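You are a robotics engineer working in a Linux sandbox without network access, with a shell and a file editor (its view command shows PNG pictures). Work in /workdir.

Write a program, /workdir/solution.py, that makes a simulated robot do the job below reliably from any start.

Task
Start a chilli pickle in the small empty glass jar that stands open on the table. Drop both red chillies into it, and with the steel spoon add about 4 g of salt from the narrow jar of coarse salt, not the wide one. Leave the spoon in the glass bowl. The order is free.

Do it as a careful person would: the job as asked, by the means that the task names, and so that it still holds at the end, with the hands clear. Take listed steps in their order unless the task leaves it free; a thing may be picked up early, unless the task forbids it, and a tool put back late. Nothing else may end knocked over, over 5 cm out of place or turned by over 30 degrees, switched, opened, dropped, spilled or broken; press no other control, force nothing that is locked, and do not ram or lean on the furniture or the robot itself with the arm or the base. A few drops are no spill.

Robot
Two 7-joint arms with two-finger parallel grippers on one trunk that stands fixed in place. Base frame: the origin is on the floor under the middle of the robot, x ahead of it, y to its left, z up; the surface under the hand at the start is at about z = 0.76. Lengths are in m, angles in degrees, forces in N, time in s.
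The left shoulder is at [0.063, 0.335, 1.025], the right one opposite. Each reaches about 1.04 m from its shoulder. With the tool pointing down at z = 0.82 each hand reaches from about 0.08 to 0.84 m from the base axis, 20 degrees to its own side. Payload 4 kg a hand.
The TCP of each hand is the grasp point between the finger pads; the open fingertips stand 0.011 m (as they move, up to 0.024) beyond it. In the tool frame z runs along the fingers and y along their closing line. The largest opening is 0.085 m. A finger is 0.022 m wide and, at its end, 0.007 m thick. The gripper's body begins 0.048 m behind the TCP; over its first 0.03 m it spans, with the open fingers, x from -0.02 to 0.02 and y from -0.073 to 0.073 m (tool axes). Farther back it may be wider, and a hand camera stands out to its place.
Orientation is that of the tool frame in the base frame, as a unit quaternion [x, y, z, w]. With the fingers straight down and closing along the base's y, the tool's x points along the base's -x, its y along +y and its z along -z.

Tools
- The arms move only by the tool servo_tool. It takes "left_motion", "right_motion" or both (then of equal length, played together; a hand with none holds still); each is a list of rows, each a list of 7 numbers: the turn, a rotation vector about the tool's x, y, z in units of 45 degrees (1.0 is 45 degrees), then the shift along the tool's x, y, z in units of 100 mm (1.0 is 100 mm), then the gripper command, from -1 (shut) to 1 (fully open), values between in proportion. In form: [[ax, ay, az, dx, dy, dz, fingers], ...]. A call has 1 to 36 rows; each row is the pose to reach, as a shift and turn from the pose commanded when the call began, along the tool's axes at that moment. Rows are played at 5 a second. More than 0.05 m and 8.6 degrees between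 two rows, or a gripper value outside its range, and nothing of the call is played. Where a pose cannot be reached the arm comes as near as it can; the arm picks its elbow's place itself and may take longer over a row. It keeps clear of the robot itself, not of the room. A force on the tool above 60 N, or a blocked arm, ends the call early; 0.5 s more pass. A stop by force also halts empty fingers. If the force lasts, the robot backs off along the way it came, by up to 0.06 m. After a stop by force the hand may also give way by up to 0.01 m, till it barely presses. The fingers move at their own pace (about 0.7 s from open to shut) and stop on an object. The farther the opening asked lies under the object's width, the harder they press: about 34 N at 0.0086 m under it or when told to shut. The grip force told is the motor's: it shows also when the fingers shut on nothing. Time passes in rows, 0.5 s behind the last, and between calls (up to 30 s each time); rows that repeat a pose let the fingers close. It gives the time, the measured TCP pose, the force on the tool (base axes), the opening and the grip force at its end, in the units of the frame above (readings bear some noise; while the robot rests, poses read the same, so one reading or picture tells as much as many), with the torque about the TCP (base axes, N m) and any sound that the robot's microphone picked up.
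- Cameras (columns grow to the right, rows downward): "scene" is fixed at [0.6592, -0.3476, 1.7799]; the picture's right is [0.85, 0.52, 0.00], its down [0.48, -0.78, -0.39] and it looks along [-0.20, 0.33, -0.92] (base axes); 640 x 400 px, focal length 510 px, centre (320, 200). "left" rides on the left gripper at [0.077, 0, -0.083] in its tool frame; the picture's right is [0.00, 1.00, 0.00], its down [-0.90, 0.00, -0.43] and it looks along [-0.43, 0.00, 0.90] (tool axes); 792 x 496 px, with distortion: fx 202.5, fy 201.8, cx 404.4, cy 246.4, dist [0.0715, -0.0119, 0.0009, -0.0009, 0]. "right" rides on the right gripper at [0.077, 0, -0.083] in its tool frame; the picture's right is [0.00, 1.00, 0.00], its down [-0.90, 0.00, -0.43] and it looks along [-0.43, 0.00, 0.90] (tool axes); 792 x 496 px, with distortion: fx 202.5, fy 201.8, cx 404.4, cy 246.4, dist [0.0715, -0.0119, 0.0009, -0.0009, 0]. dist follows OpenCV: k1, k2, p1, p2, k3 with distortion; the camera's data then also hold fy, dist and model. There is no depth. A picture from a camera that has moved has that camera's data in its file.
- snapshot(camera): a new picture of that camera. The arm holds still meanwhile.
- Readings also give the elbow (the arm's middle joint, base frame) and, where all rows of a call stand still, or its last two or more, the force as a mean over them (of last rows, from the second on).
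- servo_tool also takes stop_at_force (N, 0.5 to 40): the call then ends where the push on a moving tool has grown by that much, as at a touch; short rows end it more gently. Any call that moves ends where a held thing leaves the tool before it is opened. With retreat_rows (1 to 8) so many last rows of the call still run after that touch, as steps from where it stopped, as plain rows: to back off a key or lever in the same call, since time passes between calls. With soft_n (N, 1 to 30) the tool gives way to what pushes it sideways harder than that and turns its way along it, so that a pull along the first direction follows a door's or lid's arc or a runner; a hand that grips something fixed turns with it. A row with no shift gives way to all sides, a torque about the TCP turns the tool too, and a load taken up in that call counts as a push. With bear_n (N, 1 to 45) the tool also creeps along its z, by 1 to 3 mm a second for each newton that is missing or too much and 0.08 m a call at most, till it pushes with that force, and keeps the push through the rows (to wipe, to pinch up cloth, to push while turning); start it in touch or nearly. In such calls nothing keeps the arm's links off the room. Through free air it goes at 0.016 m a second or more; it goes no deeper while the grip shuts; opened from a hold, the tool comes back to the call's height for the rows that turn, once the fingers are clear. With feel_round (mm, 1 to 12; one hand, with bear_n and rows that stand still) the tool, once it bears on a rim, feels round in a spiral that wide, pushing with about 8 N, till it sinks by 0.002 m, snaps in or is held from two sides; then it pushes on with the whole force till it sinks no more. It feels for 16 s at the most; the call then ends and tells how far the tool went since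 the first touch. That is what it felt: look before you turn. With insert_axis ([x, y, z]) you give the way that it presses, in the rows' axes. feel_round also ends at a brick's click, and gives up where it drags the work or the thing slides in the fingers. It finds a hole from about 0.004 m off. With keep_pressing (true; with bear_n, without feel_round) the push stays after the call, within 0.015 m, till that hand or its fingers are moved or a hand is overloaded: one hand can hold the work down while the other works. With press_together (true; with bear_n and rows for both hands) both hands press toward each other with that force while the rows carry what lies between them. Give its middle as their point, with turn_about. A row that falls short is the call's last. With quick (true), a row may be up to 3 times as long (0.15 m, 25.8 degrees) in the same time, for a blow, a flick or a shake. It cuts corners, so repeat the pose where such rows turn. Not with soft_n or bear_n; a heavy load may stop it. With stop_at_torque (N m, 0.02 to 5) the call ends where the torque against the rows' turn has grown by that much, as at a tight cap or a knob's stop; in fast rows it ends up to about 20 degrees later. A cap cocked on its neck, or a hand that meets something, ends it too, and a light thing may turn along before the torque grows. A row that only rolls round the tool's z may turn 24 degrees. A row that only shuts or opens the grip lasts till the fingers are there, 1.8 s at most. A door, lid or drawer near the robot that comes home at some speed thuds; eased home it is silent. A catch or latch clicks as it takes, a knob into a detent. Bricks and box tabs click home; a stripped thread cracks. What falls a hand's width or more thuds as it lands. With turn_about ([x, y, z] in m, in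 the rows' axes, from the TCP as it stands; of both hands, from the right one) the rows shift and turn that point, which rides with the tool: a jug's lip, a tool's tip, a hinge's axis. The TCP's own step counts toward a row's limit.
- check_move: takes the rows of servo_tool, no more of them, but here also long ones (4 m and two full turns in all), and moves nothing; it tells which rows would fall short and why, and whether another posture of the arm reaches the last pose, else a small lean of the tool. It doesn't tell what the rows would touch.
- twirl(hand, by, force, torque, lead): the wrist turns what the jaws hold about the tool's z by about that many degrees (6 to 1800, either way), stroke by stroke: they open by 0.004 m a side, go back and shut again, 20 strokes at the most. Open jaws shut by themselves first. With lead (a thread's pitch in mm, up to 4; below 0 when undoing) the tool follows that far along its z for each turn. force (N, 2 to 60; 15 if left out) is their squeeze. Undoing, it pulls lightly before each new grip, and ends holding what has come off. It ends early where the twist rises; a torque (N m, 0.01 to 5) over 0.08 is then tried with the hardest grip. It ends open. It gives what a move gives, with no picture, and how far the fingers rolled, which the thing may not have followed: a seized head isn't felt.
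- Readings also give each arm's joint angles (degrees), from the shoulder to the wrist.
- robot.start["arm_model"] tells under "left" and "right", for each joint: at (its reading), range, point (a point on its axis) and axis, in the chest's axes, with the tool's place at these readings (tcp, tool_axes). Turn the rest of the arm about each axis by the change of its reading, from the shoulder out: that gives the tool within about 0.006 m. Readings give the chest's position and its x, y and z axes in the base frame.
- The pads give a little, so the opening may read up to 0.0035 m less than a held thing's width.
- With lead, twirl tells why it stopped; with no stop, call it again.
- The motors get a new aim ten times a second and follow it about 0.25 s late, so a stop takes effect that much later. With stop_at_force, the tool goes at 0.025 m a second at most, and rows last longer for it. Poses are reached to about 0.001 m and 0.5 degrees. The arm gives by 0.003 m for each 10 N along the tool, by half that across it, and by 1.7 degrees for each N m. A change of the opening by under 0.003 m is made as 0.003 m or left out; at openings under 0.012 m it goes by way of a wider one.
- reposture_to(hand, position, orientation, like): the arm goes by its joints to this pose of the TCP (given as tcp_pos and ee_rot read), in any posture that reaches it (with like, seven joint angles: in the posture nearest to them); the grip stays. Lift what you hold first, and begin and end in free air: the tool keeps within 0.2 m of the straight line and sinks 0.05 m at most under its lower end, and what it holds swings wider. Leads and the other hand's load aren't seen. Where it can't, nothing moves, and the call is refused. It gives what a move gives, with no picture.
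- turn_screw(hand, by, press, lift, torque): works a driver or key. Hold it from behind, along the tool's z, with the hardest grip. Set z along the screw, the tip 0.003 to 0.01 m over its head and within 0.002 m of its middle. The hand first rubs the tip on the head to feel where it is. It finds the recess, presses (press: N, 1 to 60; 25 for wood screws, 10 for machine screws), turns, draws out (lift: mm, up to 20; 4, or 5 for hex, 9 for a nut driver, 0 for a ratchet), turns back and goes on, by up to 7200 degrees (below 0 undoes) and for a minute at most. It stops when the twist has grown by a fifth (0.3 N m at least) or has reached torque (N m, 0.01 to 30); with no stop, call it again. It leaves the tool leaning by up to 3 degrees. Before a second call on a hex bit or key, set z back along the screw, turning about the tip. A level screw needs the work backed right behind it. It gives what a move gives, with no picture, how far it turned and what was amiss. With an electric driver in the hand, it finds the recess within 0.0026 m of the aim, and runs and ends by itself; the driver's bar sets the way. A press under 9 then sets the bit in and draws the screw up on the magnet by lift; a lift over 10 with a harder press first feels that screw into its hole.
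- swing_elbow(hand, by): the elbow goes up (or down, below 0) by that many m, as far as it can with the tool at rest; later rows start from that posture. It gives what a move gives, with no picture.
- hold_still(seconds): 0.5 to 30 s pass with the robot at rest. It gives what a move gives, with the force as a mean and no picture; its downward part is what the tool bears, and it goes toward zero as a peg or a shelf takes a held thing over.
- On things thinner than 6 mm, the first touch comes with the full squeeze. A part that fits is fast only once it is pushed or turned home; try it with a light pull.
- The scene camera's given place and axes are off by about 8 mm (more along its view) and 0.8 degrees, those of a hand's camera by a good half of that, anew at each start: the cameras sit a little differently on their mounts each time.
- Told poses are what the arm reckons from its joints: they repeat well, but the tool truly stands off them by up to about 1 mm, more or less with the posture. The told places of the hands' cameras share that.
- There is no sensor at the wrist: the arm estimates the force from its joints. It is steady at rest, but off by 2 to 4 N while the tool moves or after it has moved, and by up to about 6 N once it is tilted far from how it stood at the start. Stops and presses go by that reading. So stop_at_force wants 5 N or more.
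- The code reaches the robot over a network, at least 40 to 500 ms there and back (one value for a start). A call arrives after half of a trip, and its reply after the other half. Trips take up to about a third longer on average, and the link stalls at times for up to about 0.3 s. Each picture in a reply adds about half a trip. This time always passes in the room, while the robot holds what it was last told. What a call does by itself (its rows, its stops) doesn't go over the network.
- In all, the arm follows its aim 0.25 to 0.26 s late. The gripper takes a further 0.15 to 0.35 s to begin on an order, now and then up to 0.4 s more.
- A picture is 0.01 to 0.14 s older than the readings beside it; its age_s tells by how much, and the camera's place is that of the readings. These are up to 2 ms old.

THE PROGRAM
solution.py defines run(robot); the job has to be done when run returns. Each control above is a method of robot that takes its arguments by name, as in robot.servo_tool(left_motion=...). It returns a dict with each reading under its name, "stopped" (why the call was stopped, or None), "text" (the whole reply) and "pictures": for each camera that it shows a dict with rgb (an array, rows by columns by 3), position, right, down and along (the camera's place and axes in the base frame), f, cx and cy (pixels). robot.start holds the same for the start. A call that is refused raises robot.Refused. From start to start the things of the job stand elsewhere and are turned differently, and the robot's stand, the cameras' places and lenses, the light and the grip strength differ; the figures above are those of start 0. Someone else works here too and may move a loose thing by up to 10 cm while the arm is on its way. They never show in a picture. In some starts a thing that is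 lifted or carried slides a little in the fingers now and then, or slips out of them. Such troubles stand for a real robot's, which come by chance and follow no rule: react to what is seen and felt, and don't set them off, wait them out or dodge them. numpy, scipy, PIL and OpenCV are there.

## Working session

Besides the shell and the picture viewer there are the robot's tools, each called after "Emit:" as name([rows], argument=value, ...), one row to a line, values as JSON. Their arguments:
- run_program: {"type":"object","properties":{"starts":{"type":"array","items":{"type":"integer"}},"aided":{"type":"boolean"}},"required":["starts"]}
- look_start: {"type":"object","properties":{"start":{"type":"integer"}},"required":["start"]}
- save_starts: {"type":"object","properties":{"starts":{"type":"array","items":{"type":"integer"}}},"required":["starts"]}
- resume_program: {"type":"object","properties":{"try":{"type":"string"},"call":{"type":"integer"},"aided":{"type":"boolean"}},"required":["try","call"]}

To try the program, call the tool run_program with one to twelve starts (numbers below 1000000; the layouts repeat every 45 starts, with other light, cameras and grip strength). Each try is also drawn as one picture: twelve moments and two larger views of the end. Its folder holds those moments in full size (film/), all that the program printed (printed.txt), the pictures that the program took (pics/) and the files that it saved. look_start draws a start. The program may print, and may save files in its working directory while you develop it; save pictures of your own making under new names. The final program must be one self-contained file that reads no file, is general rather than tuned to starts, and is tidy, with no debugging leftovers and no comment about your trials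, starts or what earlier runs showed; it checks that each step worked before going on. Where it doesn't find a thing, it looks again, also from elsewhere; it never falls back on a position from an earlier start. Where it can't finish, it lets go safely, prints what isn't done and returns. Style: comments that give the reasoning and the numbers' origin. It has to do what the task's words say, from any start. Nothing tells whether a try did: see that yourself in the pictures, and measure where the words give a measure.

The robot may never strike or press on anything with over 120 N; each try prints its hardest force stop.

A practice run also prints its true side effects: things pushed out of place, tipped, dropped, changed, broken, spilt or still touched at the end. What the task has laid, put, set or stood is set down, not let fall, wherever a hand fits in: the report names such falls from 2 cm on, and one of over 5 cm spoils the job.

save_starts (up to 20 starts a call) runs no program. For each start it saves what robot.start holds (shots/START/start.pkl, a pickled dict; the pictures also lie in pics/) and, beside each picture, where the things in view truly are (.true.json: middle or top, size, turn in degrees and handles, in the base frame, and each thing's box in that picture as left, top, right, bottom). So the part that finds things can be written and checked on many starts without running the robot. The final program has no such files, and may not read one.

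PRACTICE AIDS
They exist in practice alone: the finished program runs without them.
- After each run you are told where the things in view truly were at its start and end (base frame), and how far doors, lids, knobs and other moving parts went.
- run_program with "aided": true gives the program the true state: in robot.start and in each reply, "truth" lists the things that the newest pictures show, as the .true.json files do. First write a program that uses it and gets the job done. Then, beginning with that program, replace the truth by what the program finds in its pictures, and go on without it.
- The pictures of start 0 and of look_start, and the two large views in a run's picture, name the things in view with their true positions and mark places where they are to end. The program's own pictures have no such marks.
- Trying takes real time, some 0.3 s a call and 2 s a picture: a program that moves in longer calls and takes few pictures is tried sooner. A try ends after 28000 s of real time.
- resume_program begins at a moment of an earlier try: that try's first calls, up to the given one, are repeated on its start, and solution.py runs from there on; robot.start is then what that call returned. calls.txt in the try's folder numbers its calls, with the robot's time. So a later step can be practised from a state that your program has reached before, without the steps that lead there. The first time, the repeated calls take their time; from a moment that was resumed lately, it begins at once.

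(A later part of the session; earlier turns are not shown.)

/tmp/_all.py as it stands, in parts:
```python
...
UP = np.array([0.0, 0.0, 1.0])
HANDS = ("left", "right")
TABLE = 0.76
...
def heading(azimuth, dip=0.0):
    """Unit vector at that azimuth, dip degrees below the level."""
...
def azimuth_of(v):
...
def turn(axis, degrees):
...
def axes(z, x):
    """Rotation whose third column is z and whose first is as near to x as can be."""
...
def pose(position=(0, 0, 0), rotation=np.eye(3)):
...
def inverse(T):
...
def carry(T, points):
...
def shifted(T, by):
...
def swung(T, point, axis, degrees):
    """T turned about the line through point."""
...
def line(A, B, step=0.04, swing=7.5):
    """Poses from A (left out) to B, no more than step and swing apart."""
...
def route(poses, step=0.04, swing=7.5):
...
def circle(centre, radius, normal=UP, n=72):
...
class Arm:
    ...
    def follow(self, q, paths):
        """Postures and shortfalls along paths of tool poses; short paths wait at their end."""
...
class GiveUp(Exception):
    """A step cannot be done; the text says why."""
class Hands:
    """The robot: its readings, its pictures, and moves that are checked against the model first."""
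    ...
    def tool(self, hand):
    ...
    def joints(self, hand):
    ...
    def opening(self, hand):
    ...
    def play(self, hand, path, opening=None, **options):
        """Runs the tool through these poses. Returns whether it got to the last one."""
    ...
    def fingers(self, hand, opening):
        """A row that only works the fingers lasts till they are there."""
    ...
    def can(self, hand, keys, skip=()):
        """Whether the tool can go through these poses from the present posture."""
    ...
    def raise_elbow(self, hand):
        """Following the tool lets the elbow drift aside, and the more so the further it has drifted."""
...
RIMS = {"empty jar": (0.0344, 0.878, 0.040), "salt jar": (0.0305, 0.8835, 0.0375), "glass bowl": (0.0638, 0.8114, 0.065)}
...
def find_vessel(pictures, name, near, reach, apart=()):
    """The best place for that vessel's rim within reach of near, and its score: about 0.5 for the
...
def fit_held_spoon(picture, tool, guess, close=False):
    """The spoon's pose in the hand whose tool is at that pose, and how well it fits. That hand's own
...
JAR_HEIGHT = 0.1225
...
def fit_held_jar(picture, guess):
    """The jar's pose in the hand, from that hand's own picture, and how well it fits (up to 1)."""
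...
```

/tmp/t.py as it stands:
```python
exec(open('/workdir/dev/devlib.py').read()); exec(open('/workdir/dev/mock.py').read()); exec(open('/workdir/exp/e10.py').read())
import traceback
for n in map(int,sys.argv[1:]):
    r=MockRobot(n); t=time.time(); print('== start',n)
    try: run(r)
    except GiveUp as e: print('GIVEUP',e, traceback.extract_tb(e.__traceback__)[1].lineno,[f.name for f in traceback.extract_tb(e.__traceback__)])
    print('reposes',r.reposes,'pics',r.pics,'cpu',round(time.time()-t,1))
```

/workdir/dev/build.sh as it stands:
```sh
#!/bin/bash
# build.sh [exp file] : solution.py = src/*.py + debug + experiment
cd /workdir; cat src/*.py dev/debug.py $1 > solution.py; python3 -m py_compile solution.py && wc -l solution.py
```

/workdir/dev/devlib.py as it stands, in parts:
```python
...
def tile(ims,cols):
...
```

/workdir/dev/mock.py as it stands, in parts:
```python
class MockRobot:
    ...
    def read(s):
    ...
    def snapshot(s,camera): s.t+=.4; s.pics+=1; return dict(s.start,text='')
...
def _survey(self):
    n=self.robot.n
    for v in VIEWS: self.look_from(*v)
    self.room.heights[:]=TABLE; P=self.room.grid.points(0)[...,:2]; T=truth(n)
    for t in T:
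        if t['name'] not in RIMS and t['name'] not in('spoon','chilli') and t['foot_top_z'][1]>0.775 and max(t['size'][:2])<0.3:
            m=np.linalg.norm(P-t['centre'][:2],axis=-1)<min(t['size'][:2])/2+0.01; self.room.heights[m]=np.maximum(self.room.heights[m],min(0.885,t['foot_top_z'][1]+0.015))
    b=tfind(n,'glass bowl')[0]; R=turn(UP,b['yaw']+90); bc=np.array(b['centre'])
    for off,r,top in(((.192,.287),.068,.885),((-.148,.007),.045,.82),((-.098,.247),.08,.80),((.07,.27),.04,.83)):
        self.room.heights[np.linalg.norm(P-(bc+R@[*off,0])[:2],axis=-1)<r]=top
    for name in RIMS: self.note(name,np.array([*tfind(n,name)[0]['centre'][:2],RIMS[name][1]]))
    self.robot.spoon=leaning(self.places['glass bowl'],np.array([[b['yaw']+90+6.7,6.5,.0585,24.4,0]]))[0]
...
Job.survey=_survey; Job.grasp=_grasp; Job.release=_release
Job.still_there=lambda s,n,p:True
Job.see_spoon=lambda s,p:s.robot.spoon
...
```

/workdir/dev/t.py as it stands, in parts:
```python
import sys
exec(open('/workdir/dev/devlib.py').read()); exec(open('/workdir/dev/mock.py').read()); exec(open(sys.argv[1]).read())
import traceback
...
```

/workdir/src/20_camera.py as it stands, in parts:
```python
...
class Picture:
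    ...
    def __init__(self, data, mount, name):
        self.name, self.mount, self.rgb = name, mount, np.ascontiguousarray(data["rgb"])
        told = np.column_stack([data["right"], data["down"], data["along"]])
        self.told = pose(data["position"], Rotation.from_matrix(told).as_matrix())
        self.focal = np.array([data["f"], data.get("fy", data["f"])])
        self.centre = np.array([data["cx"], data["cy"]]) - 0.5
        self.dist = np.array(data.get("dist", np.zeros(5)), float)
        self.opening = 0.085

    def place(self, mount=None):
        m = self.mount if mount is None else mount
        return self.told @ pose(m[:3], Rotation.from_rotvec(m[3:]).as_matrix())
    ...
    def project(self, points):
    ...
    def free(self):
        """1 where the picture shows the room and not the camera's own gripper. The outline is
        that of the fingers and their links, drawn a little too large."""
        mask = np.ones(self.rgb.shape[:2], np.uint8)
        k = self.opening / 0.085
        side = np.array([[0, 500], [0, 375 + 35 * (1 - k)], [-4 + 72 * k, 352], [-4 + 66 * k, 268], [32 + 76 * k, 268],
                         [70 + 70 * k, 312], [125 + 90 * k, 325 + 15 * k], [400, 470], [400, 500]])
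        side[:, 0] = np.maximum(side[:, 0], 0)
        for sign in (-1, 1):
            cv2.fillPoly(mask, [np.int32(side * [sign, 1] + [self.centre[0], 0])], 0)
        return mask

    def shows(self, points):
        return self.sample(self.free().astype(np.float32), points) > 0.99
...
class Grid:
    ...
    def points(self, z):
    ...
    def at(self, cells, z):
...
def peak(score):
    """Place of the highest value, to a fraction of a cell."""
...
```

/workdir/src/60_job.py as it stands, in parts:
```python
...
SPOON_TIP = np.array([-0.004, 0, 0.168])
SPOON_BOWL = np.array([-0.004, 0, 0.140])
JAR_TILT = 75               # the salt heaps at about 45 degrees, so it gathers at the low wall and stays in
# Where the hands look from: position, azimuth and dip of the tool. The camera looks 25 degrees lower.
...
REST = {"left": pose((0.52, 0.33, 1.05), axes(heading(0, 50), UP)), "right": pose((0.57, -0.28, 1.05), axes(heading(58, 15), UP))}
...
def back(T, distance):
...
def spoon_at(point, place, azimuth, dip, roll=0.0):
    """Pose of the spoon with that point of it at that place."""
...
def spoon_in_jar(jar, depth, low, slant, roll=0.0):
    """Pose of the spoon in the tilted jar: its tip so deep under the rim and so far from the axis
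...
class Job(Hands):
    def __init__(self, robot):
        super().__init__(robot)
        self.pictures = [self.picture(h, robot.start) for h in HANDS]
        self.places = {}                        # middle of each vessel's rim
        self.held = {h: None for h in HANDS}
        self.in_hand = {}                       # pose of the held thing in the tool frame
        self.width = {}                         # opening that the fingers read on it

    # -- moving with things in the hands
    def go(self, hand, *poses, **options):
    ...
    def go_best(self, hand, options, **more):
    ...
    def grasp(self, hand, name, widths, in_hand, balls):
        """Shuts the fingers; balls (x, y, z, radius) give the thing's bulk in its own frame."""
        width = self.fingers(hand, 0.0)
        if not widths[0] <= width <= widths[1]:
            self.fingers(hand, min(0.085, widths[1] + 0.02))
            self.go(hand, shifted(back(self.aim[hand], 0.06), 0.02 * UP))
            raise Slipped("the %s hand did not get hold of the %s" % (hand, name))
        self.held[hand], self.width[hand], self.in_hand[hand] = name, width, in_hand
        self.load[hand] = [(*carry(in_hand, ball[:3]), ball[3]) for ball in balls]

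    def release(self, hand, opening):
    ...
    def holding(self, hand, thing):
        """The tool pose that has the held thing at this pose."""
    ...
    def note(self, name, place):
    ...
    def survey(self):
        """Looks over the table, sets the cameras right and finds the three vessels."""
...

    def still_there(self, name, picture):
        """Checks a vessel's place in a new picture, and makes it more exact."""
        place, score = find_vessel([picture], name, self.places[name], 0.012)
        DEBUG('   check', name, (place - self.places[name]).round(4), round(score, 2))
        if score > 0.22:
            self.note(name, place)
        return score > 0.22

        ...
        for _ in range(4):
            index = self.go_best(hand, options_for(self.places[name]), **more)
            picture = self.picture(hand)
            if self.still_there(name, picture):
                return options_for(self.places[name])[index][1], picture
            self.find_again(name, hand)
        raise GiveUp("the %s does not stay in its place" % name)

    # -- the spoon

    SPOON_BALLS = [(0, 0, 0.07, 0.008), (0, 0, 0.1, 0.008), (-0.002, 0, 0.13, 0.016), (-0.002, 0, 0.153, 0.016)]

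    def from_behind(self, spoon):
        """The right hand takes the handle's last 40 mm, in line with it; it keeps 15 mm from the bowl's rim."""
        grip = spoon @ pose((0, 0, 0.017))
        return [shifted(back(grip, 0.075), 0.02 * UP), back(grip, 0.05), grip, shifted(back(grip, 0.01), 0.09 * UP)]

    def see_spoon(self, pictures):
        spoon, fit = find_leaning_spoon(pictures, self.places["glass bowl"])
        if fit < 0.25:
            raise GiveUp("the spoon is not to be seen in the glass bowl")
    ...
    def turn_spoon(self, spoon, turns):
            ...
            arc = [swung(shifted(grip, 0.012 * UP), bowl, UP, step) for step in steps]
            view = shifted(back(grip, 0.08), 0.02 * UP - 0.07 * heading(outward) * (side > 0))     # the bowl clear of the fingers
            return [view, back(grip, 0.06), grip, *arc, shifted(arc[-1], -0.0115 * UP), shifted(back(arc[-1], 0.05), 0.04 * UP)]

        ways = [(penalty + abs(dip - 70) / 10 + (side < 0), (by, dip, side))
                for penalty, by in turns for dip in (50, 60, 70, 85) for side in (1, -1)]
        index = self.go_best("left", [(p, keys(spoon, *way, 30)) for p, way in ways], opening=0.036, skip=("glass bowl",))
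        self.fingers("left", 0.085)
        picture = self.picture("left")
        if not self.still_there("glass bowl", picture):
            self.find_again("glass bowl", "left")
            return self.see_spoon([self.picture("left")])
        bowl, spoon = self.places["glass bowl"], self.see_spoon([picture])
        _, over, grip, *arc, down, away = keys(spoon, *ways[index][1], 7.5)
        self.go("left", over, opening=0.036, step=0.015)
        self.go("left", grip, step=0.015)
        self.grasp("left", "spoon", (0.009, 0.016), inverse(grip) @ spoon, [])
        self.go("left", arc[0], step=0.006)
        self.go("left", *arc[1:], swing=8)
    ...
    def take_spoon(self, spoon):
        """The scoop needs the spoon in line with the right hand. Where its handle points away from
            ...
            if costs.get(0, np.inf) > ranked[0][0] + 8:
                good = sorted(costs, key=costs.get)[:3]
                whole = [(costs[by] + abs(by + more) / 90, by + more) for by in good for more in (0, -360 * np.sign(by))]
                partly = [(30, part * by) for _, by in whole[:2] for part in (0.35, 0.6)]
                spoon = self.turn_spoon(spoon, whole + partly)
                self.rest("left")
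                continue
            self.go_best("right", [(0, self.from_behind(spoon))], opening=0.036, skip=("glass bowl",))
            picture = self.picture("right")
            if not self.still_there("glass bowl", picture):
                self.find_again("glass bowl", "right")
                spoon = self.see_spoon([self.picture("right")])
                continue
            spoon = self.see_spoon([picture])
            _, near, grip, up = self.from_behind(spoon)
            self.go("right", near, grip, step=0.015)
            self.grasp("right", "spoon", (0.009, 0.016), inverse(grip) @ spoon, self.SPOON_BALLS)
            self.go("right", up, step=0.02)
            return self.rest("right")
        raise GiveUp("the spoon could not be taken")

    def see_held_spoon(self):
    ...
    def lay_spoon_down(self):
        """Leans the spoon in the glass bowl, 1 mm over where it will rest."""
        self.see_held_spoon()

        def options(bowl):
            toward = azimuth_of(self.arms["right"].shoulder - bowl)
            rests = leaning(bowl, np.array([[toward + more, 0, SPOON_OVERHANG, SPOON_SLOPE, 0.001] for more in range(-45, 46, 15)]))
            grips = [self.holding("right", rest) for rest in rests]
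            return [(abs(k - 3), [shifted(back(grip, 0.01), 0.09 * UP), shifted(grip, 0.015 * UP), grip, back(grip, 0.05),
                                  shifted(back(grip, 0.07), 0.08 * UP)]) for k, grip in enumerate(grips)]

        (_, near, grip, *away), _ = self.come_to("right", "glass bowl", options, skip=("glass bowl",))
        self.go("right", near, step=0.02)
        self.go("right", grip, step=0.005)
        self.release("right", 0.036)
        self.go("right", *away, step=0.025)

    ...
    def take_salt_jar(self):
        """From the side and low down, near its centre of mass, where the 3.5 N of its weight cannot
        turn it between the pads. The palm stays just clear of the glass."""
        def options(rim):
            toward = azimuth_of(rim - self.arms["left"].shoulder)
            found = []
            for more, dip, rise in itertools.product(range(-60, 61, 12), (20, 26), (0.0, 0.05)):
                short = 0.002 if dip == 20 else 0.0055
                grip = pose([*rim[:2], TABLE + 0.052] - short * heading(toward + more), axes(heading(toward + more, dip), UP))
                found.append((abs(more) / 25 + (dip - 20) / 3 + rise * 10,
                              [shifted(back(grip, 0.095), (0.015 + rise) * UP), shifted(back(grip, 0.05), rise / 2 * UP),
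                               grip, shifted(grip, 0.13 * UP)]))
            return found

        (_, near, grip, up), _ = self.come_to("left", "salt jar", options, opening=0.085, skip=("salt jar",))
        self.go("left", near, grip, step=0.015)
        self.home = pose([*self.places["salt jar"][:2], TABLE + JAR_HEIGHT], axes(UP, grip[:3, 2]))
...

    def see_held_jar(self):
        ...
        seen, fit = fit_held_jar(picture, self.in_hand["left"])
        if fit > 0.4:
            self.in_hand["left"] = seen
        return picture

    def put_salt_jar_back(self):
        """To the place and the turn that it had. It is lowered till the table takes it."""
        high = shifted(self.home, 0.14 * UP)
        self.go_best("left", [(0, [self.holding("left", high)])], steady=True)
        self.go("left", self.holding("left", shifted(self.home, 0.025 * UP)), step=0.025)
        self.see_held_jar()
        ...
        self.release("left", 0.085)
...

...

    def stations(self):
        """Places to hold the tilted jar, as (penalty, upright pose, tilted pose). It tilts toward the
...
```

```bash
cd /workdir && python3 - <<'E'
import re
p='src/20_camera.py'; s=open(p).read()
s=s.replace('''        self.opening = 0.085

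    def place''','''        self.opening = 0.085
        self.cover = []         # balls (x, y, z, radius) round what the hand holds, where that is in the way

    def place''')
s=s.replace('''            cv2.fillPoly(mask, [np.int32(side * [sign, 1] + [self.centre[0], 0])], 0)
        return mask''','''            cv2.fillPoly(mask, [np.int32(side * [sign, 1] + [self.centre[0], 0])], 0)
        for *centre, radius in self.cover:
            cv2.fillPoly(mask, [np.int32(self.project(circle(centre, radius, centre - self.eye, 16)))], 0)
        return mask''')
open(p,'w').write(s)

p='src/60_job.py'; s=open(p).read()
a=s.index('    def still_there'); b=s.index('    # -- the spoon')
s=s[:a]+'''    def view(self, hand):
        """A picture in which what the hand holds is known to hide the room."""
        picture = self.picture(hand)
        picture.cover = [(*carry(picture.tool, ball[:3]), ball[3]) for ball in self.load[hand]]
        return picture

    def still_there(self, name, hand):
        """Checks a vessel's place and makes it more exact. One that is off by over 4 mm may be on the
        move, so two looks have to agree. Returns the last picture, or None if the vessel is gone."""
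        for _ in range(4):
            picture, last = self.view(hand), self.places[name]
            place, score = find_vessel([picture], name, last, 0.012)
            DEBUG('   check', name, place.round(4), (place - last).round(4), round(score, 2), TRUTH(name))
            if score < 0.24:
                return None
            self.note(name, place)
            if np.linalg.norm(place - last) < 0.004:
                return picture
        return None

    def find_again(self, name, hand):
        """A vessel is not where it was: it may have been moved by up to 0.1 m. The hand looks from
        higher up and from both sides; it does not turn, so that it spills nothing."""
        here, pictures = self.aim[hand], []
        forward = azimuth_of(here[:3, 2] + 0.3 * here[:3, 0])
        raised = shifted(back(here, 0.03), UP * max(0.02, 0.98 - here[2, 3]))
        others = [place for other, place in self.places.items() if other != name]
        self.go(hand, raised)
        for side, behind, reach in ((-0.07, 0.02, 0.13), (0.07, 0.02, 0.13), (-0.13, 0.1, 0.25), (0.13, 0.1, 0.25)):
            for share in (1, 0.5, 0):
                spot = shifted(raised, share * side * heading(forward + 90) - behind * heading(forward))
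                if self.can(hand, [spot], (name,)):
                    self.go(hand, spot, step=0.025)
                    break
            pictures.append(self.view(hand))
            place, score = find_vessel(pictures[-3:], name, self.places[name], reach, others)
            DEBUG('   again', name, place.round(4), round(score, 2), TRUTH(name))
            if len(pictures) > 1 and score > 0.27:
                return self.note(name, place)
        raise GiveUp("the %s is not to be seen" % name)

    def come_to(self, hand, name, options_for, closer=0, **more):
        """Goes to the first pose of the best option for that vessel, and on by so many more, and makes
        sure at each that the vessel has not been moved meanwhile. Returns the option's other poses for
        the vessel's exact place, and the last picture."""
        for _ in range(4):
            index = self.go_best(hand, options_for(self.places[name]), **more)
            picture = self.still_there(name, hand)
            for k in range(1, closer + 1):
                if picture:
                    self.go(hand, options_for(self.places[name])[index][1][k], step=0.02, swing=5)
                    picture = self.still_there(name, hand)
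            if picture:
                return options_for(self.places[name])[index][1][closer + 1:], picture
            self.find_again(name, hand)
        raise GiveUp("the %s does not stay in its place" % name)

'''+s[b:]
s=s.replace('''    SPOON_BALLS = [(0, 0, 0.07, 0.008), (0, 0, 0.1, 0.008), (-0.002, 0, 0.13, 0.016), (-0.002, 0, 0.153, 0.016)]

''','')
s=s.replace('self.SPOON_BALLS','SPOON_BALLS')
s=s.replace('''SPOON_BOWL = np.array([-0.004, 0, 0.140])
''','''SPOON_BALLS = [(0, 0, z, 0.008) for z in (0.06, 0.08, 0.1)] + [(-0.004, 0, z, 0.017) for z in (0.128, 0.153)]
''')
s=s.replace('''        picture = self.picture("left")
        if not self.still_there("glass bowl", picture):
''','''        picture = self.still_there("glass bowl", "left")
        if not picture:
''')
s=s.replace('''            picture = self.picture("right")
            if not self.still_there("glass bowl", picture):
''','''            picture = self.still_there("glass bowl", "right")
            if not picture:
''')
s=s.replace('''        picture = self.picture("right")
        seen, fit = fit_held_spoon([picture], [picture.tool], self.in_hand["right"])
        if fit > 0.2:
            self.in_hand["right"] = seen
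''','''        seen, fit = fit_held_spoon(self.picture("right"), self.tool("right"), self.in_hand["right"])
        if fit > 0.2:
            self.hold("right", seen)
''')
s=s.replace('''        self.held[hand], self.width[hand], self.in_hand[hand] = name, width, in_hand
        self.load[hand] = [(*carry(in_hand, ball[:3]), ball[3]) for ball in balls]
''','''        self.held[hand], self.width[hand], self.bulk[hand] = name, width, balls
        self.hold(hand, in_hand)

    def hold(self, hand, in_hand):
        self.in_hand[hand] = in_hand
        self.load[hand] = [(*carry(in_hand, ball[:3]), ball[3]) for ball in self.bulk[hand]]
''')
s=s.replace('''        self.width = {}                         # opening that the fingers read on it
''','''        self.bulk = {}                          # balls round it, in its own frame
        self.width = {}                         # opening that the fingers read on it
''')
s=s.replace("(_, near, grip, *away), _ = self.come_to","(near, grip, *away), _ = self.come_to")
s=s.replace("(_, near, grip, up), _ = self.come_to","(near, grip, up, *_), _ = self.come_to")
s=s.replace('''        if fit > 0.4:
            self.in_hand["left"] = seen
        return picture
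''','''        if fit > 0.36:
            self.hold("left", seen)
''')
s=s.replace('''        picture = self.picture("left")
        seen, fit = fit_held_jar(picture, self.in_hand["left"])''','''        seen, fit = fit_held_jar(self.picture("left"), self.in_hand["left"])''')
s=s.replace('''                found.append((abs(more) / 25 + (dip - 20) / 3 + rise * 10,
                              [shifted(back(grip, 0.095), (0.015 + rise) * UP), shifted(back(grip, 0.05), rise / 2 * UP),
                               grip, shifted(grip, 0.13 * UP)]))
''','''                held = inverse(pose([*rim[:2], TABLE + JAR_HEIGHT], axes(UP, grip[:3, 2]))) @ grip
                found.append((abs(more) / 25 + (dip - 20) / 2 + rise * 10,
                              [shifted(back(grip, 0.095), (0.015 + rise) * UP), shifted(back(grip, 0.05), rise / 2 * UP),
                               grip, shifted(grip, 0.14 * UP), *[jar @ held for jar in self.station(0.62, 0.18, 0)]]))
''')
s=s.replace('''        high = shifted(self.home, 0.14 * UP)
        self.go_best("left", [(0, [self.holding("left", high)])], steady=True)
''','''        high = shifted(self.home, 0.15 * UP)
        self.go_best("left", [(0, [self.holding("left", high)])], steady=True)
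''')
a=s.index('    def stations(self)')
s=s[:a]+'''    def station(self, x, y, more):
        """Poses of the jar at a place for scooping: upright, tilted but drawn back, and pushed over the
        spoon. It tilts toward the right hand, and the left one ends half above it, so that its camera
        sees into the spoon."""
        middle = np.array([x, y, 1.01])
        forward = azimuth_of(middle - self.arms["left"].shoulder) + more
        upright = pose(middle + 0.06 * UP, axes(UP, heading(forward)))
        tilted = swung(upright, middle, heading(forward), JAR_TILT)
        tilted = swung(tilted, middle, tilted[:3, 2], -JAR_ROLL)
        away = 0.13 * heading(forward + 90)
        return shifted(upright, away), shifted(tilted, away), back(tilted, 0.055), tilted

    def in_jar(self, jar, *keys):
        return [self.holding("right", spoon_in_jar(jar, *key)) for key in keys]

    def scoop_keys(self, jar, depth):
        return self.in_jar(jar, (0.045, 0.016, 15), (0.058, 0.0295, 15), (depth, 0.0295, 15),
                           (depth - 0.002, 0.012, 0), (0.068, -0.004, -10), SHOW)

    def shed_keys(self, jar, roll):
        return self.in_jar(jar, (0.068, 0, -5), (0.068, 0, -5, -roll), (0.068, 0, -5), SHOW)

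    def work_keys(self, jar):
        return self.in_jar(jar, SHOW) + self.scoop_keys(jar, 0.08) + self.shed_keys(jar, 60)

    def choose_station(self):
        stations = [self.station(*at) for at in itertools.product((0.54, 0.62, 0.70), (0.08, 0.16, 0.24), (-15, 0, 15))]
        target = self.places["empty jar"]
        costs = np.array([50 * max(0, 0.2 - np.linalg.norm((jars[1][:3, 3] - target)[:2])) for jars in stations])
        for hand, options in (("left", [[self.holding("left", jar) for jar in jars] for jars in stations]),
                              ("right", [self.work_keys(jars[-1]) for jars in stations])):
            paths = [route([self.aim[hand]] + keys, 0.04, 12) for keys in options]
            postures = self.arms[hand].follow(np.tile(self.joints(hand), (len(paths), 1)), paths)
            costs += self.costs(hand, *postures, self.opening(hand), HANDS)
        DEBUG('   stations', np.sort(costs)[:6].round(1), stations[np.argmin(costs)][-1][:3, 3].round(2), round(azimuth_of(stations[np.argmin(costs)][0][:3, 0])))
        if costs.min() >= 100:
            raise GiveUp("the two hands have no place to work together")
        return stations[np.argmin(costs)]

    def dump_options(self, rim):
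        """The spoon comes level to the side of the mouth, then over it, dips its tip in and rolls over.
        Rows: the tip's place ahead of, left of and over the mouth's middle; dip; share of the roll."""
        rows = ((0, 0.055, 0.06, 3, 0), (0.006, 0, 0.024, 10, 0), (0.013, 0, 0.001, 25, 0), (0.021, 0, -0.016, 35, 0.15),
                (0.021, 0, -0.016, 35, 0.55), (0.021, 0, -0.016, 35, 1), (0.012, 0, 0.03, 35, 1))
        found = []
        toward = azimuth_of(rim - self.arms["right"].shoulder)
        for more, roll in itertools.product(range(-15, 76, 15), (-110, 110)):
            level = axes(UP, heading(toward + more))
            keys = [spoon_at(SPOON_TIP, rim + level @ place, toward + more, dip, share * roll) for *place, dip, share in rows]
            found.append((abs(more - 40) / 25, [self.holding("right", key) for key in keys]))
        return found

    def top_views(self, rim):
        """Poses from which the right camera sees the jar's whole floor through its mouth, past the fingers."""
        toward = azimuth_of(rim - self.arms["right"].shoulder)
        mount = inverse(self.pictures[1].tool) @ self.pictures[1].place()
        found = []
        for more, (dip, roll), side, z in itertools.product(range(-30, 61, 15), ((33, 62), (42, 70)), (-1, 1), (1.0, 1.04, 1.09)):
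            R = axes(heading(toward + more, dip), UP) @ turn([0, 0, 1], side * roll)
            eye = np.array([*rim[:2], z]) - 0.012 * heading(toward + more)
            found.append((abs(more - 20) / 30 + (z - 1) * 60, [pose(eye - R @ mount[:3, 3], R)]))
        return found
'''
s=s.replace('''JAR_TILT = 75 ''','''SHOW = (0.018, 0.006, -10)  # where in the salt jar's mouth the spoon is shown to the left camera
JAR_ROLL = 50
JAR_TILT = 75 ''')
open(p,'w').write(s)
E
cat > dev/debug.py <<'E'

import pickle as _pickle
_last = {}
def DEBUG(*a):
    np.set_printoptions(suppress=True, linewidth=200)
    with open('log.txt', 'a') as f: print(*a, file=f)
def TRUTH(name):
    return [t['centre'] for t in _last.get('truth') or [] if t['name'] == name]
def _picture(self, camera, reply=None, _plain=Hands.picture):
    import sys
    reply = reply or self.robot.snapshot(camera=camera)
    p = _plain(self, camera, reply); _last['truth'] = reply.get('truth'); n = _last['n'] = _last.get('n', -1) + 1
    chain = []; f = sys._getframe(1)
    while f and len(chain) < 4: chain.append(f.f_code.co_name); f = f.f_back
    meta = dict(name=camera, told=p.told, mount=p.mount.copy(), opening=p.opening, tools={h: self.tool(h) for h in HANDS}, in_hand=dict(getattr(self, 'in_hand', {})),
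                load=dict(self.load), places=dict(getattr(self, 'places', {})), truth=_last['truth'], chain=chain, tag=_last.pop('tag', ''), time=self.now['time_s'])
    _last.setdefault('metas', []).append(meta)
    with open('metas.pkl', 'wb') as f: _pickle.dump(_last['metas'], f)
    DEBUG('      pic', n, camera, self.now['time_s'], meta['tag'], chain[:3])
    return p
Hands.picture = _picture
def TAG(t): _last['tag'] = t
E
cat > exp/e12.py <<'E'

def status(J, tag):
    DEBUG(tag, J.now['time_s'], *[np.round(J.now[h + '_joint angles']).astype(int).tolist() for h in HANDS], J.opening('left'), J.opening('right'))

def show(J, tag, fit=True):
    TAG(tag); p = J.picture('left')
    if fit:
        seen, f = fit_held_spoon(p, J.tool('right'), J.in_hand['right'], close=True)
        if f > 0.22: J.hold('right', seen)

def enter(J, st):
    keys = J.work_keys(st[-1])
    if not J.can('right', keys): J.go_best('right', [(0, [REST['right']] + keys)])
    J.go('right', keys[0]); J.raise_elbow('right')
    J.see_held_jar(); J.see_held_spoon()
    J.go('right', *J.in_jar(st[-1], SHOW))
    J.go('left', *[J.holding('left', j) for j in st[2:]], step=0.02)
    show(J, 'empty')

def scoop(J, st, depth):
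    k = J.scoop_keys(st[-1], depth)
    J.play('right', route([J.aim['right']] + k[:2], 0.012, 6) + route(k[1:5], 0.006, 5) + line(k[4], k[5], 0.012))
    show(J, 'scoop %.3f' % depth); status(J, 'scooped')

def shed(J, st, roll):
    J.go('right', *J.shed_keys(st[-1], roll), step=0.017, swing=7.5)
    show(J, 'shed %d' % roll)

def leave(J, st):
    J.go('left', *[J.holding('left', j) for j in st[2:0:-1]], step=0.02)

def dump(J):
    keys, _ = J.come_to('right', 'empty jar', J.dump_options, closer=1, skip=('empty jar',), steady=True, step=0.025, swing=5)
    J.play('right', route([J.aim['right']] + keys[:-1], 0.008, 7) + line(*keys[-2:], 0.02)); status(J, 'dumped')
    try:
        J.go_best('right', J.top_views(J.places['empty jar']), steady=True); TAG('count'); J.still_there('empty jar', 'right'); status(J, 'count')
    except GiveUp as e: DEBUG(e)

def free_spot(J):
    g = J.room.grid; P = g.points(0); busy = J.room.heights > TABLE
    for x, y, r, _ in J.room.glass.values(): busy |= np.hypot(P[..., 0] - x, P[..., 1] - y) < r
    d = ndimage.distance_transform_edt(~busy) * g.step
    far = np.hypot(P[..., 0] - 0.063, P[..., 1] + 0.335)
    d = np.minimum(d, 0.11) - 0.05 * abs(far - 0.68) - (far < 0.55) - (far > 0.9) - (P[..., 0] < 0.33) - (P[..., 1] > 0.15) - (P[..., 1] < -0.45)
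    c, best = peak(d); DEBUG('spot', g.at(c, 0), best); return g.at(c, 0.805)

def run(robot):
    np.set_printoptions(suppress=True)
    J = Job(robot)
    J.survey(); status(J, 'survey')
    spoon = J.see_spoon(J.pictures)
    J.take_spoon(spoon); status(J, 'spoon')
    J.see_held_spoon()
    J.take_salt_jar(); status(J, 'jar')
    J.see_held_jar()
    st = J.choose_station()
    J.go('left', *[J.holding('left', j) for j in st[:2]], swing=6); status(J, 'tilted')
    enter(J, st)
    for d in (0.068, 0.072, 0.076): scoop(J, st, d)
    for r in (30, 42, 54): shed(J, st, r)
    leave(J, st); dump(J)
    enter(J, st); scoop(J, st, 0.076); leave(J, st); dump(J)
    enter(J, st); scoop(J, st, 0.081); leave(J, st)
    spot = free_spot(J)
    opts = [(p, [shifted(k[1], 0.09 * UP)] + k[1:]) for p, k in J.dump_options(spot)]
    keys = opts[J.go_best('right', opts, steady=True, step=0.025, swing=5)][1]
    J.go('right', keys[1], step=0.02); J.go('right', *keys[2:-1], step=0.008, swing=7); J.go('right', shifted(keys[-1], 0.06 * UP)); status(J, 'spilled')
    for off in ((0.03, 0.02, 0), (0.0, -0.04, 0), (-0.03, 0.04, 0)):
        try: J.go_best('right', J.top_views(spot + off)); TAG('spill'); J.picture('right')
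        except GiveUp as e: DEBUG(e)
    status(J, 'end')
E
python3 - <<'E'
p='/workdir/dev/mock.py'; s=open(p).read()
s=s.replace("Job.still_there=lambda s,n,p:True","Job.still_there=lambda s,n,h:s.view(h)\nTAG=lambda t:None; TRUTH=lambda n:None\nfit_held_spoon=lambda *a,**k:(None,0)")
s=s.replace("    self.room.heights[:]=TABLE; P=","    real=glob.glob(f'/workdir/dev/cache_*_{n}.pkl')\n    self.room.heights[:]=TABLE; P=")
s=s.replace("    for name in RIMS: self.note","    if real: self.room.survey(survey(n,sorted(real)[-1].split('_')[-2]))\n    for name in RIMS: self.note")
open(p,'w').write(s)
E
time python3 dev/t.py exp/e12.py 1 4 6 9 18 2>&1 | cut -c1-170
```

```text
== start 1
survey 16.2 [-1, 32, -7, 87, -12, 13, 19] [2, 23, -12, 104, -16, 6, 24] 0.085 0.085
   elbow right [-0.052  0.055  0.018] [ 22.  48. -25. 133.  -8. -65.  21.] (np.float64(0.000315920961029457), np.float64(0.03669279200167168)) 47.0
spoon 56.0 [-11, -1, -10, 121, -1, 20, 2] [-44, 33, -20, 112, 102, -67, -39] 0.085 0.0125
jar 65.2 [21, 41, 15, 104, -24, -27, 5] [-44, 33, -20, 112, 102, -67, -39] 0.07400000000000001 0.0125
   stations [0.4 0.7 0.8 1.1 1.5 1.7] [0.7  0.1  1.03] 0
tilted 70.1 [22, 27, 13, 91, 28, 32, 44] [-44, 33, -20, 112, 102, -67, -39] 0.07400000000000001 0.0125
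   elbow right [0.    0.069 0.016] [ -1.  62.   0.  60.  94. -88. -58.] (np.float64(0.0004628049594957346), np.float64(0.03591297936240455)) 75.4
scooped 85.1 [36, 33, 15, 82, 30, 43, 33] [-1, 62, 0, 60, 95, -88, -58] 0.07400000000000001 0.0125
scooped 90.8 [36, 33, 15, 82, 30, 43, 33] [-1, 62, -1, 60, 95, -88, -58] 0.07400000000000001 0.0125
scooped 96.7 [36, 33, 15, 82, 30, 43, 33] [-1, 62, -1, 60, 95, -87, -58] 0.07400000000000001 0.0125
dumped 125.8 [22, 27, 13, 91, 28, 32, 44] [-1, 41, 5, 82, 112, -62, 42] 0.07400000000000001 0.0125
count 128.5 [22, 27, 13, 91, 28, 32, 44] [14, 49, 4, 83, 77, -27, 0] 0.07400000000000001 0.0125
scooped 141.9 [36, 33, 15, 82, 30, 43, 33] [-4, 62, -7, 60, 100, -85, -59] 0.07400000000000001 0.0125
dumped 155.1 [22, 27, 13, 91, 28, 32, 44] [-6, 41, -4, 82, 117, -58, 40] 0.07400000000000001 0.0125
count 157.8 [22, 27, 13, 91, 28, 32, 44] [9, 49, -4, 83, 80, -22, 2] 0.07400000000000001 0.0125
scooped 171.4 [36, 33, 15, 82, 30, 43, 33] [-6, 63, -13, 60, 104, -82, -59] 0.07400000000000001 0.0125
spot [ 0.71280417 -0.2272447   0.        ] 0.10906070174693816
spilled 186.3 [22, 27, 13, 91, 28, 32, 44] [-33, 29, -18, 112, 98, -37, -163] 0.07400000000000001 0.0125
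end 194.8 [22, 27, 13, 91, 28, 32, 44] [2, 40, 7, 103, 61, -34, 20] 0.07400000000000001 0.0125
reposes 0 pics 35 cpu 4.1
== start 4
survey 16.6 [-2, 32, -9, 87, -8, 13, 16] [6, 23, -7, 104, -33, 7, 40] 0.085 0.085
   elbow right [-0.047  0.031  0.022] [ 29.  49. -23. 121.  -8. -54.  21.] (np.float64(0.0018696029558348812), np.float64(0.3018174386807923)) 47.4
spoon 57.0 [-17, -1, -16, 121, -2, 20, 2] [-44, 33, -19, 111, 102, -67, -39] 0.085 0.0125
   elbow left [ 0.007 -0.076  0.015] [ -5.  62.  -0.  82.  33. -38. -20.] (np.float64(0.00048817007081030744), np.float64(0.05449700103935892)) 63.7
jar 70.2 [-7, 63, -14, 59, 58, -14, -40] [-44, 33, -19, 111, 102, -67, -39] 0.07400000000000001 0.0125
   stations [1.5 1.6 1.7 2.  2.9 3.4] [0.51 0.19 1.03] -26
tilted 76.5 [-8, 14, 6, 111, 137, -26, -28] [-44, 33, -19, 111, 102, -67, -39] 0.07400000000000001 0.0125
   elbow right [-0.037  0.073  0.022] [ 12.  36. -17. 136.  38. -72.   3.] (np.float64(0.000735450930342829), np.float64(0.1728558447572497)) 82.4
scooped 92.1 [20, 6, 14, 121, 158, -15, -63] [15, 36, -13, 136, 39, -74, 1] 0.07400000000000001 0.0125
scooped 97.8 [20, 6, 14, 121, 158, -15, -63] [18, 35, -9, 137, 39, -75, -1] 0.07400000000000001 0.0125
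scooped 103.5 [20, 6, 14, 121, 158, -15, -63] [20, 35, -7, 137, 39, -76, -2] 0.07400000000000001 0.0125
dumped 132.8 [-7, 14, 7, 111, 136, -26, -28] [12, 41, 10, 82, 109, -65, 43] 0.07400000000000001 0.0125
count 135.5 [-7, 14, 7, 111, 136, -26, -28] [27, 49, 9, 83, 76, -29, -1] 0.07400000000000001 0.0125
scooped 148.5 [20, 6, 15, 121, 158, -15, -63] [20, 35, -6, 137, 39, -76, -2] 0.07400000000000001 0.0125
dumped 161.9 [-7, 14, 7, 111, 136, -26, -28] [11, 41, 9, 82, 109, -64, 43] 0.07400000000000001 0.0125
count 164.6 [-7, 14, 7, 111, 136, -26, -28] [26, 49, 9, 83, 76, -29, -1] 0.07400000000000001 0.0125
scooped 178.0 [21, 6, 15, 121, 158, -15, -63] [20, 35, -6, 137, 39, -76, -3] 0.07400000000000001 0.0125
spot [ 0.68495373 -0.06240906  0.        ] 0.10999599288319097
spilled 193.1 [-6, 14, 8, 111, 136, -26, -27] [35, 25, 37, 124, 67, -43, 61] 0.07400000000000001 0.0125
end 198.8 [-6, 14, 8, 111, 136, -26, -27] [27, 44, 22, 97, 65, -40, 7] 0.07400000000000001 0.0125
reposes 0 pics 35 cpu 4.2
== start 6
survey 16.6 [-2, 32, -9, 87, -7, 13, 15] [5, 23, -8, 104, -30, 7, 37] 0.085 0.085
   elbow right [-0.046  0.172  0.06 ] [  8.  45. -10. 132.  36. -59.   4.] (np.float64(0.00023344779297132707), np.float64(0.16537231831281957)) 46.4
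spoon 54.8 [-12, -1, -12, 121, -2, 20, 2] [-33, 32, -5, 112, 99, -75, -38] 0.085 0.0125
jar 65.0 [-5, 65, -30, 60, 37, -8, -6] [-33, 32, -5, 112, 99, -75, -38] 0.07400000000000001 0.0125
   stations [0.1 0.2 0.2 0.7 1.5 1.5] [0.69 0.02 1.03] -7
tilted 70.7 [15, 29, -2, 88, 30, 30, 47] [-33, 32, -5, 112, 99, -75, -38] 0.07400000000000001 0.0125
scooped 82.5 [32, 33, 3, 80, 33, 39, 33] [-15, 57, -13, 74, 103, -81, -51] 0.07400000000000001 0.0125
scooped 88.2 [32, 33, 3, 80, 33, 39, 33] [-16, 57, -14, 74, 104, -80, -51] 0.07400000000000001 0.0125
scooped 93.9 [32, 33, 3, 80, 33, 39, 33] [-16, 57, -15, 74, 104, -80, -51] 0.07400000000000001 0.0125
dumped 122.4 [15, 29, -2, 88, 30, 30, 47] [-11, 47, -14, 71, 127, -55, 30] 0.07400000000000001 0.0125
count 125.1 [15, 29, -2, 88, 30, 30, 47] [15, 54, 8, 63, 122, -30, -42] 0.07400000000000001 0.0125
scooped 138.3 [32, 33, 3, 80, 33, 39, 33] [-16, 57, -15, 74, 104, -80, -51] 0.07400000000000001 0.0125
dumped 150.9 [15, 29, -2, 88, 30, 30, 47] [-11, 47, -13, 71, 127, -55, 30] 0.07400000000000001 0.0125
count 153.6 [15, 29, -2, 88, 30, 30, 47] [6, 54, -9, 70, 101, -18, -18] 0.07400000000000001 0.0125
scooped 167.0 [32, 33, 3, 80, 33, 39, 33] [-18, 57, -18, 74, 106, -78, -52] 0.07400000000000001 0.0125
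spot [ 0.69808362 -0.16232162  0.        ] 0.10903006206473127
spilled 180.9 [15, 29, -1, 88, 30, 30, 47] [-27, 36, -14, 96, 118, -53, 49] 0.07400000000000001 0.0125
end 187.0 [15, 29, -1, 88, 30, 30, 47] [-1, 39, -9, 96, 99, -17, -5] 0.07400000000000001 0.0125
reposes 0 pics 35 cpu 4.5
== start 9
survey 16.8 [-8, 33, -18, 87, 14, 13, -4] [3, 23, -11, 104, -19, 6, 26] 0.085 0.085
spoon 53.6 [-29, -1, -28, 121, -3, 20, 3] [-38, 32, -11, 112, 100, -72, -38] 0.085 0.0125
jar 62.8 [-6, 42, -4, 102, -2, -27, 4] [-38, 32, -11, 112, 100, -72, -38] 0.07400000000000001 0.0125
   stations [0.9 0.9 1.1 1.1 1.4 1.6] [0.62 0.1  1.03] -2
tilted 68.3 [42, 20, 37, 106, 18, 25, 53] [-38, 32, -11, 112, 100, -72, -38] 0.07400000000000001 0.0125
scooped 80.3 [59, 27, 40, 98, 19, 35, 39] [-13, 54, -22, 85, 104, -73, -45] 0.07400000000000001 0.0125
scooped 86.0 [59, 27, 40, 98, 19, 35, 39] [-14, 54, -23, 85, 105, -72, -45] 0.07400000000000001 0.0125
scooped 91.7 [59, 27, 40, 98, 19, 35, 39] [-15, 54, -24, 85, 105, -71, -45] 0.07400000000000001 0.0125
   elbow right [0.002 0.078 0.017] [ -0.  65.  -0.  74.  80. -78. -40.] (np.float64(0.0008002585348613278), np.float64(0.1010127700391588)) 115.4
dumped 123.6 [42, 20, 37, 106, 18, 25, 53] [11, 59, 13, 45, 112, -69, 21] 0.07400000000000001 0.0125
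count 126.3 [42, 20, 37, 106, 18, 25, 53] [26, 68, 22, 41, 104, -35, -49] 0.07400000000000001 0.0125
scooped 139.3 [59, 27, 40, 98, 19, 35, 39] [-2, 51, -1, 86, 93, -85, -43] 0.07400000000000001 0.0125
dumped 152.3 [42, 20, 37, 106, 18, 25, 53] [10, 59, 10, 45, 114, -68, 21] 0.07400000000000001 0.0125
count 155.0 [42, 20, 37, 106, 18, 25, 53] [25, 68, 21, 41, 106, -35, -49] 0.07400000000000001 0.0125
scooped 168.4 [59, 27, 40, 98, 19, 35, 39] [-3, 51, -4, 86, 94, -84, -43] 0.07400000000000001 0.0125
spot [ 0.68495373 -0.06012299  0.        ] 0.10999599288319097
spilled 182.3 [42, 20, 37, 106, 18, 25, 53] [-3, 37, 8, 93, 108, -63, 52] 0.07400000000000001 0.0125
end 188.6 [42, 20, 37, 106, 18, 25, 53] [17, 41, 6, 90, 98, -25, -10] 0.07400000000000001 0.0125
reposes 0 pics 35 cpu 4.1
== start 18
survey 16.6 [-5, 33, -14, 87, 5, 13, 4] [5, 23, -8, 104, -29, 7, 36] 0.085 0.085
GIVEUP the spoon could not be taken 52 ['<module>', 'run', 'take_spoon']
reposes 0 pics 9 cpu 4.4
real	0m21.999s
user	0m29.890s
sys	0m0.535s
```

```bash
cd /workdir && python3 dev/t.py exp/e12.py 3 5 7 8 2>&1 | cut -c1-150 | grep -v "scooped\|elbow"; dev/build.sh exp/e12.py
```

```text
== start 3
survey 16.8 [-2, 32, -9, 87, -8, 13, 15] [3, 23, -11, 104, -18, 6, 26] 0.085 0.085
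spoon 56.4 [-15, -1, -14, 121, -2, 20, 2] [-44, 33, -20, 111, 103, -67, -39] 0.085 0.0125
jar 72.1 [12, 51, -4, 86, 35, -30, -22] [-44, 33, -20, 111, 103, -67, -39] 0.07400000000000001 0.0125
Traceback (most recent call last):
  File "/workdir/dev/t.py", line 12, in <module>
    try: run(r)
         ~~~^^^
  File "<string>", line 56, in run
  File "/tmp/_all.py", line 1246, in choose_station
    costs += self.costs(hand, *postures, self.opening(hand), HANDS)
numpy._core._exceptions._UFuncOutputCastingError: Cannot cast ufunc 'add' output from dtype('float64') to dtype('int64') with casting rule 'same_kind'
1367 solution.py
```

```bash
cd /workdir && sed -i 's/50 \* max(0, 0.2 - np.linalg/50.0 * max(0, 0.2 - np.linalg/' src/60_job.py && python3 dev/t.py exp/e12.py 3 5 7 8 2>&1 | cut -c1-150 | grep -v "scooped\|elbow"; dev/build.sh exp/e12.py
```

```text
== start 3
survey 16.8 [-2, 32, -9, 87, -8, 13, 15] [3, 23, -11, 104, -18, 6, 26] 0.085 0.085
spoon 56.4 [-15, -1, -14, 121, -2, 20, 2] [-44, 33, -20, 111, 103, -67, -39] 0.085 0.0125
jar 72.1 [12, 51, -4, 86, 35, -30, -22] [-44, 33, -20, 111, 103, -67, -39] 0.07400000000000001 0.0125
   stations [0.4 0.4 0.5 1.2 1.4 1.5] [0.69 0.02 1.03] -7
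tilted 77.6 [7, 30, -14, 88, 41, 33, 38] [-44, 33, -20, 111, 103, -67, -39] 0.07400000000000001 0.0125
dumped 133.7 [7, 30, -14, 88, 41, 33, 38] [-12, 29, 13, 106, 109, -67, 59] 0.07400000000000001 0.0125
count 136.4 [7, 30, -14, 88, 41, 33, 38] [6, 37, 10, 111, 58, -38, 25] 0.07400000000000001 0.0125
dumped 163.6 [7, 30, -14, 88, 41, 33, 39] [-21, 29, 0, 106, 113, -62, 57] 0.07400000000000001 0.0125
count 166.3 [7, 30, -14, 88, 41, 33, 39] [0, 35, 0, 105, 84, -23, 9] 0.07400000000000001 0.0125
spot [ 0.66333052 -0.01505613  0.        ] 0.10991173222353473
spilled 194.0 [7, 30, -14, 88, 41, 33, 39] [23, 22, 15, 123, 64, -34, 67] 0.07400000000000001 0.0125
end 199.7 [7, 30, -14, 88, 41, 33, 39] [20, 42, 4, 89, 100, -24, -12] 0.07400000000000001 0.0125
reposes 1 pics 35 cpu 4.3
== start 5
survey 16.2 [-4, 33, -12, 87, -1, 13, 9] [5, 23, -8, 104, -30, 7, 37] 0.085 0.085
spoon 53.2 [-12, -1, -11, 121, -1, 20, 2] [-39, 32, -12, 112, 100, -71, -39] 0.085 0.0125
jar 68.1 [18, 44, 6, 97, -33, -26, 18] [-39, 32, -12, 112, 100, -71, -39] 0.07400000000000001 0.0125
   stations [0.5 0.5 0.7 0.8 0.8 0.9] [0.69 0.02 1.03] -7
tilted 73.0 [34, 31, 24, 86, 16, 32, 54] [-39, 32, -12, 112, 100, -71, -39] 0.07400000000000001 0.0125
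dumped 125.3 [34, 31, 24, 86, 16, 32, 54] [-12, 56, -15, 52, 134, -58, 19] 0.07400000000000001 0.0125
count 128.0 [34, 31, 24, 86, 16, 32, 54] [7, 63, 0, 49, 120, -25, -46] 0.07400000000000001 0.0125
dumped 157.4 [34, 31, 24, 86, 16, 32, 54] [2, 56, 21, 53, 104, -71, 27] 0.07400000000000001 0.0125
count 160.1 [34, 31, 24, 86, 16, 32, 54] [16, 64, 27, 50, 94, -36, -39] 0.07400000000000001 0.0125
spot [ 0.72658341 -0.17981097  0.        ] 0.10999518348236996
spilled 187.8 [34, 31, 24, 86, 16, 32, 54] [-4, 38, 23, 93, 102, -71, 53] 0.07400000000000001 0.0125
end 196.7 [34, 31, 24, 86, 16, 32, 54] [24, 36, 8, 103, 67, -15, -130] 0.07400000000000001 0.0125
reposes 1 pics 35 cpu 4.1
== start 7
survey 17.2 [-2, 32, -9, 87, -8, 13, 15] [1, 23, -14, 104, -9, 6, 18] 0.085 0.085
spoon 55.2 [-12, -1, -11, 121, -2, 20, 2] [-33, 32, -5, 112, 99, -75, -38] 0.085 0.0125
jar 68.2 [17, 56, 3, 74, -68, -34, 47] [-33, 32, -5, 112, 99, -75, -38] 0.07400000000000001 0.0125
   stations [0.2 0.2 0.3 0.8 0.9 1.2] [0.7  0.1  1.03] 0
tilted 73.7 [17, 26, 11, 93, 19, 26, 55] [-33, 32, -5, 112, 99, -75, -38] 0.07400000000000001 0.0125
dumped 126.6 [17, 26, 11, 93, 19, 26, 55] [-11, 52, -10, 59, 127, -58, 24] 0.07400000000000001 0.0125
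count 129.3 [17, 26, 11, 93, 19, 26, 55] [7, 60, 1, 57, 111, -24, -36] 0.07400000000000001 0.0125
dumped 156.1 [17, 26, 11, 93, 19, 26, 55] [-11, 53, -11, 59, 128, -58, 24] 0.07400000000000001 0.0125
count 158.8 [17, 26, 11, 93, 19, 26, 55] [7, 60, 0, 57, 111, -24, -36] 0.07400000000000001 0.0125
spot [ 0.68658307 -0.0623913   0.        ] 0.10999599288319097
spilled 186.3 [17, 26, 11, 93, 19, 26, 55] [-18, 38, -15, 93, 120, -52, 46] 0.07400000000000001 0.0125
end 195.2 [17, 26, 11, 93, 19, 26, 55] [27, 39, -2, 107, 29, -24, -80] 0.07400000000000001 0.0125
reposes 0 pics 35 cpu 3.8
== start 8
survey 16.6 [-2, 32, -9, 87, -8, 13, 16] [5, 23, -8, 104, -30, 7, 37] 0.085 0.085
spoon 57.0 [-16, -1, -15, 121, -2, 20, 2] [-44, 33, -20, 112, 102, -67, -39] 0.085 0.0125
jar 67.2 [1, 50, -20, 93, 24, -29, 0] [-44, 33, -20, 112, 102, -67, -39] 0.07400000000000001 0.0125
   stations [0.4 1.  1.7 1.8 1.8 1.9] [0.7  0.1  1.03] 0
tilted 72.9 [12, 26, 4, 93, 26, 27, 49] [-44, 33, -20, 112, 102, -67, -39] 0.07400000000000001 0.0125
dumped 129.0 [12, 26, 4, 93, 26, 27, 50] [-1, 34, 3, 96, 111, -62, 51] 0.07400000000000001 0.0125
count 131.7 [12, 26, 4, 93, 26, 27, 50] [16, 42, 2, 99, 64, -30, 18] 0.07400000000000001 0.0125
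dumped 158.5 [12, 26, 4, 93, 26, 27, 50] [-10, 35, -11, 95, 117, -56, 48] 0.07400000000000001 0.0125
count 161.2 [12, 26, 4, 93, 26, 27, 50] [13, 41, -4, 92, 101, -20, -9] 0.07400000000000001 0.0125
spot [ 0.72004824 -0.15984198  0.        ] 0.1099953673314468
spilled 189.5 [12, 26, 4, 93, 26, 27, 50] [-19, 37, -3, 93, 113, -58, 49] 0.07400000000000001 0.0125
end 195.6 [12, 26, 4, 93, 26, 27, 50] [6, 41, 2, 92, 98, -23, -9] 0.07400000000000001 0.0125
reposes 0 pics 35 cpu 3.7
1367 solution.py
```

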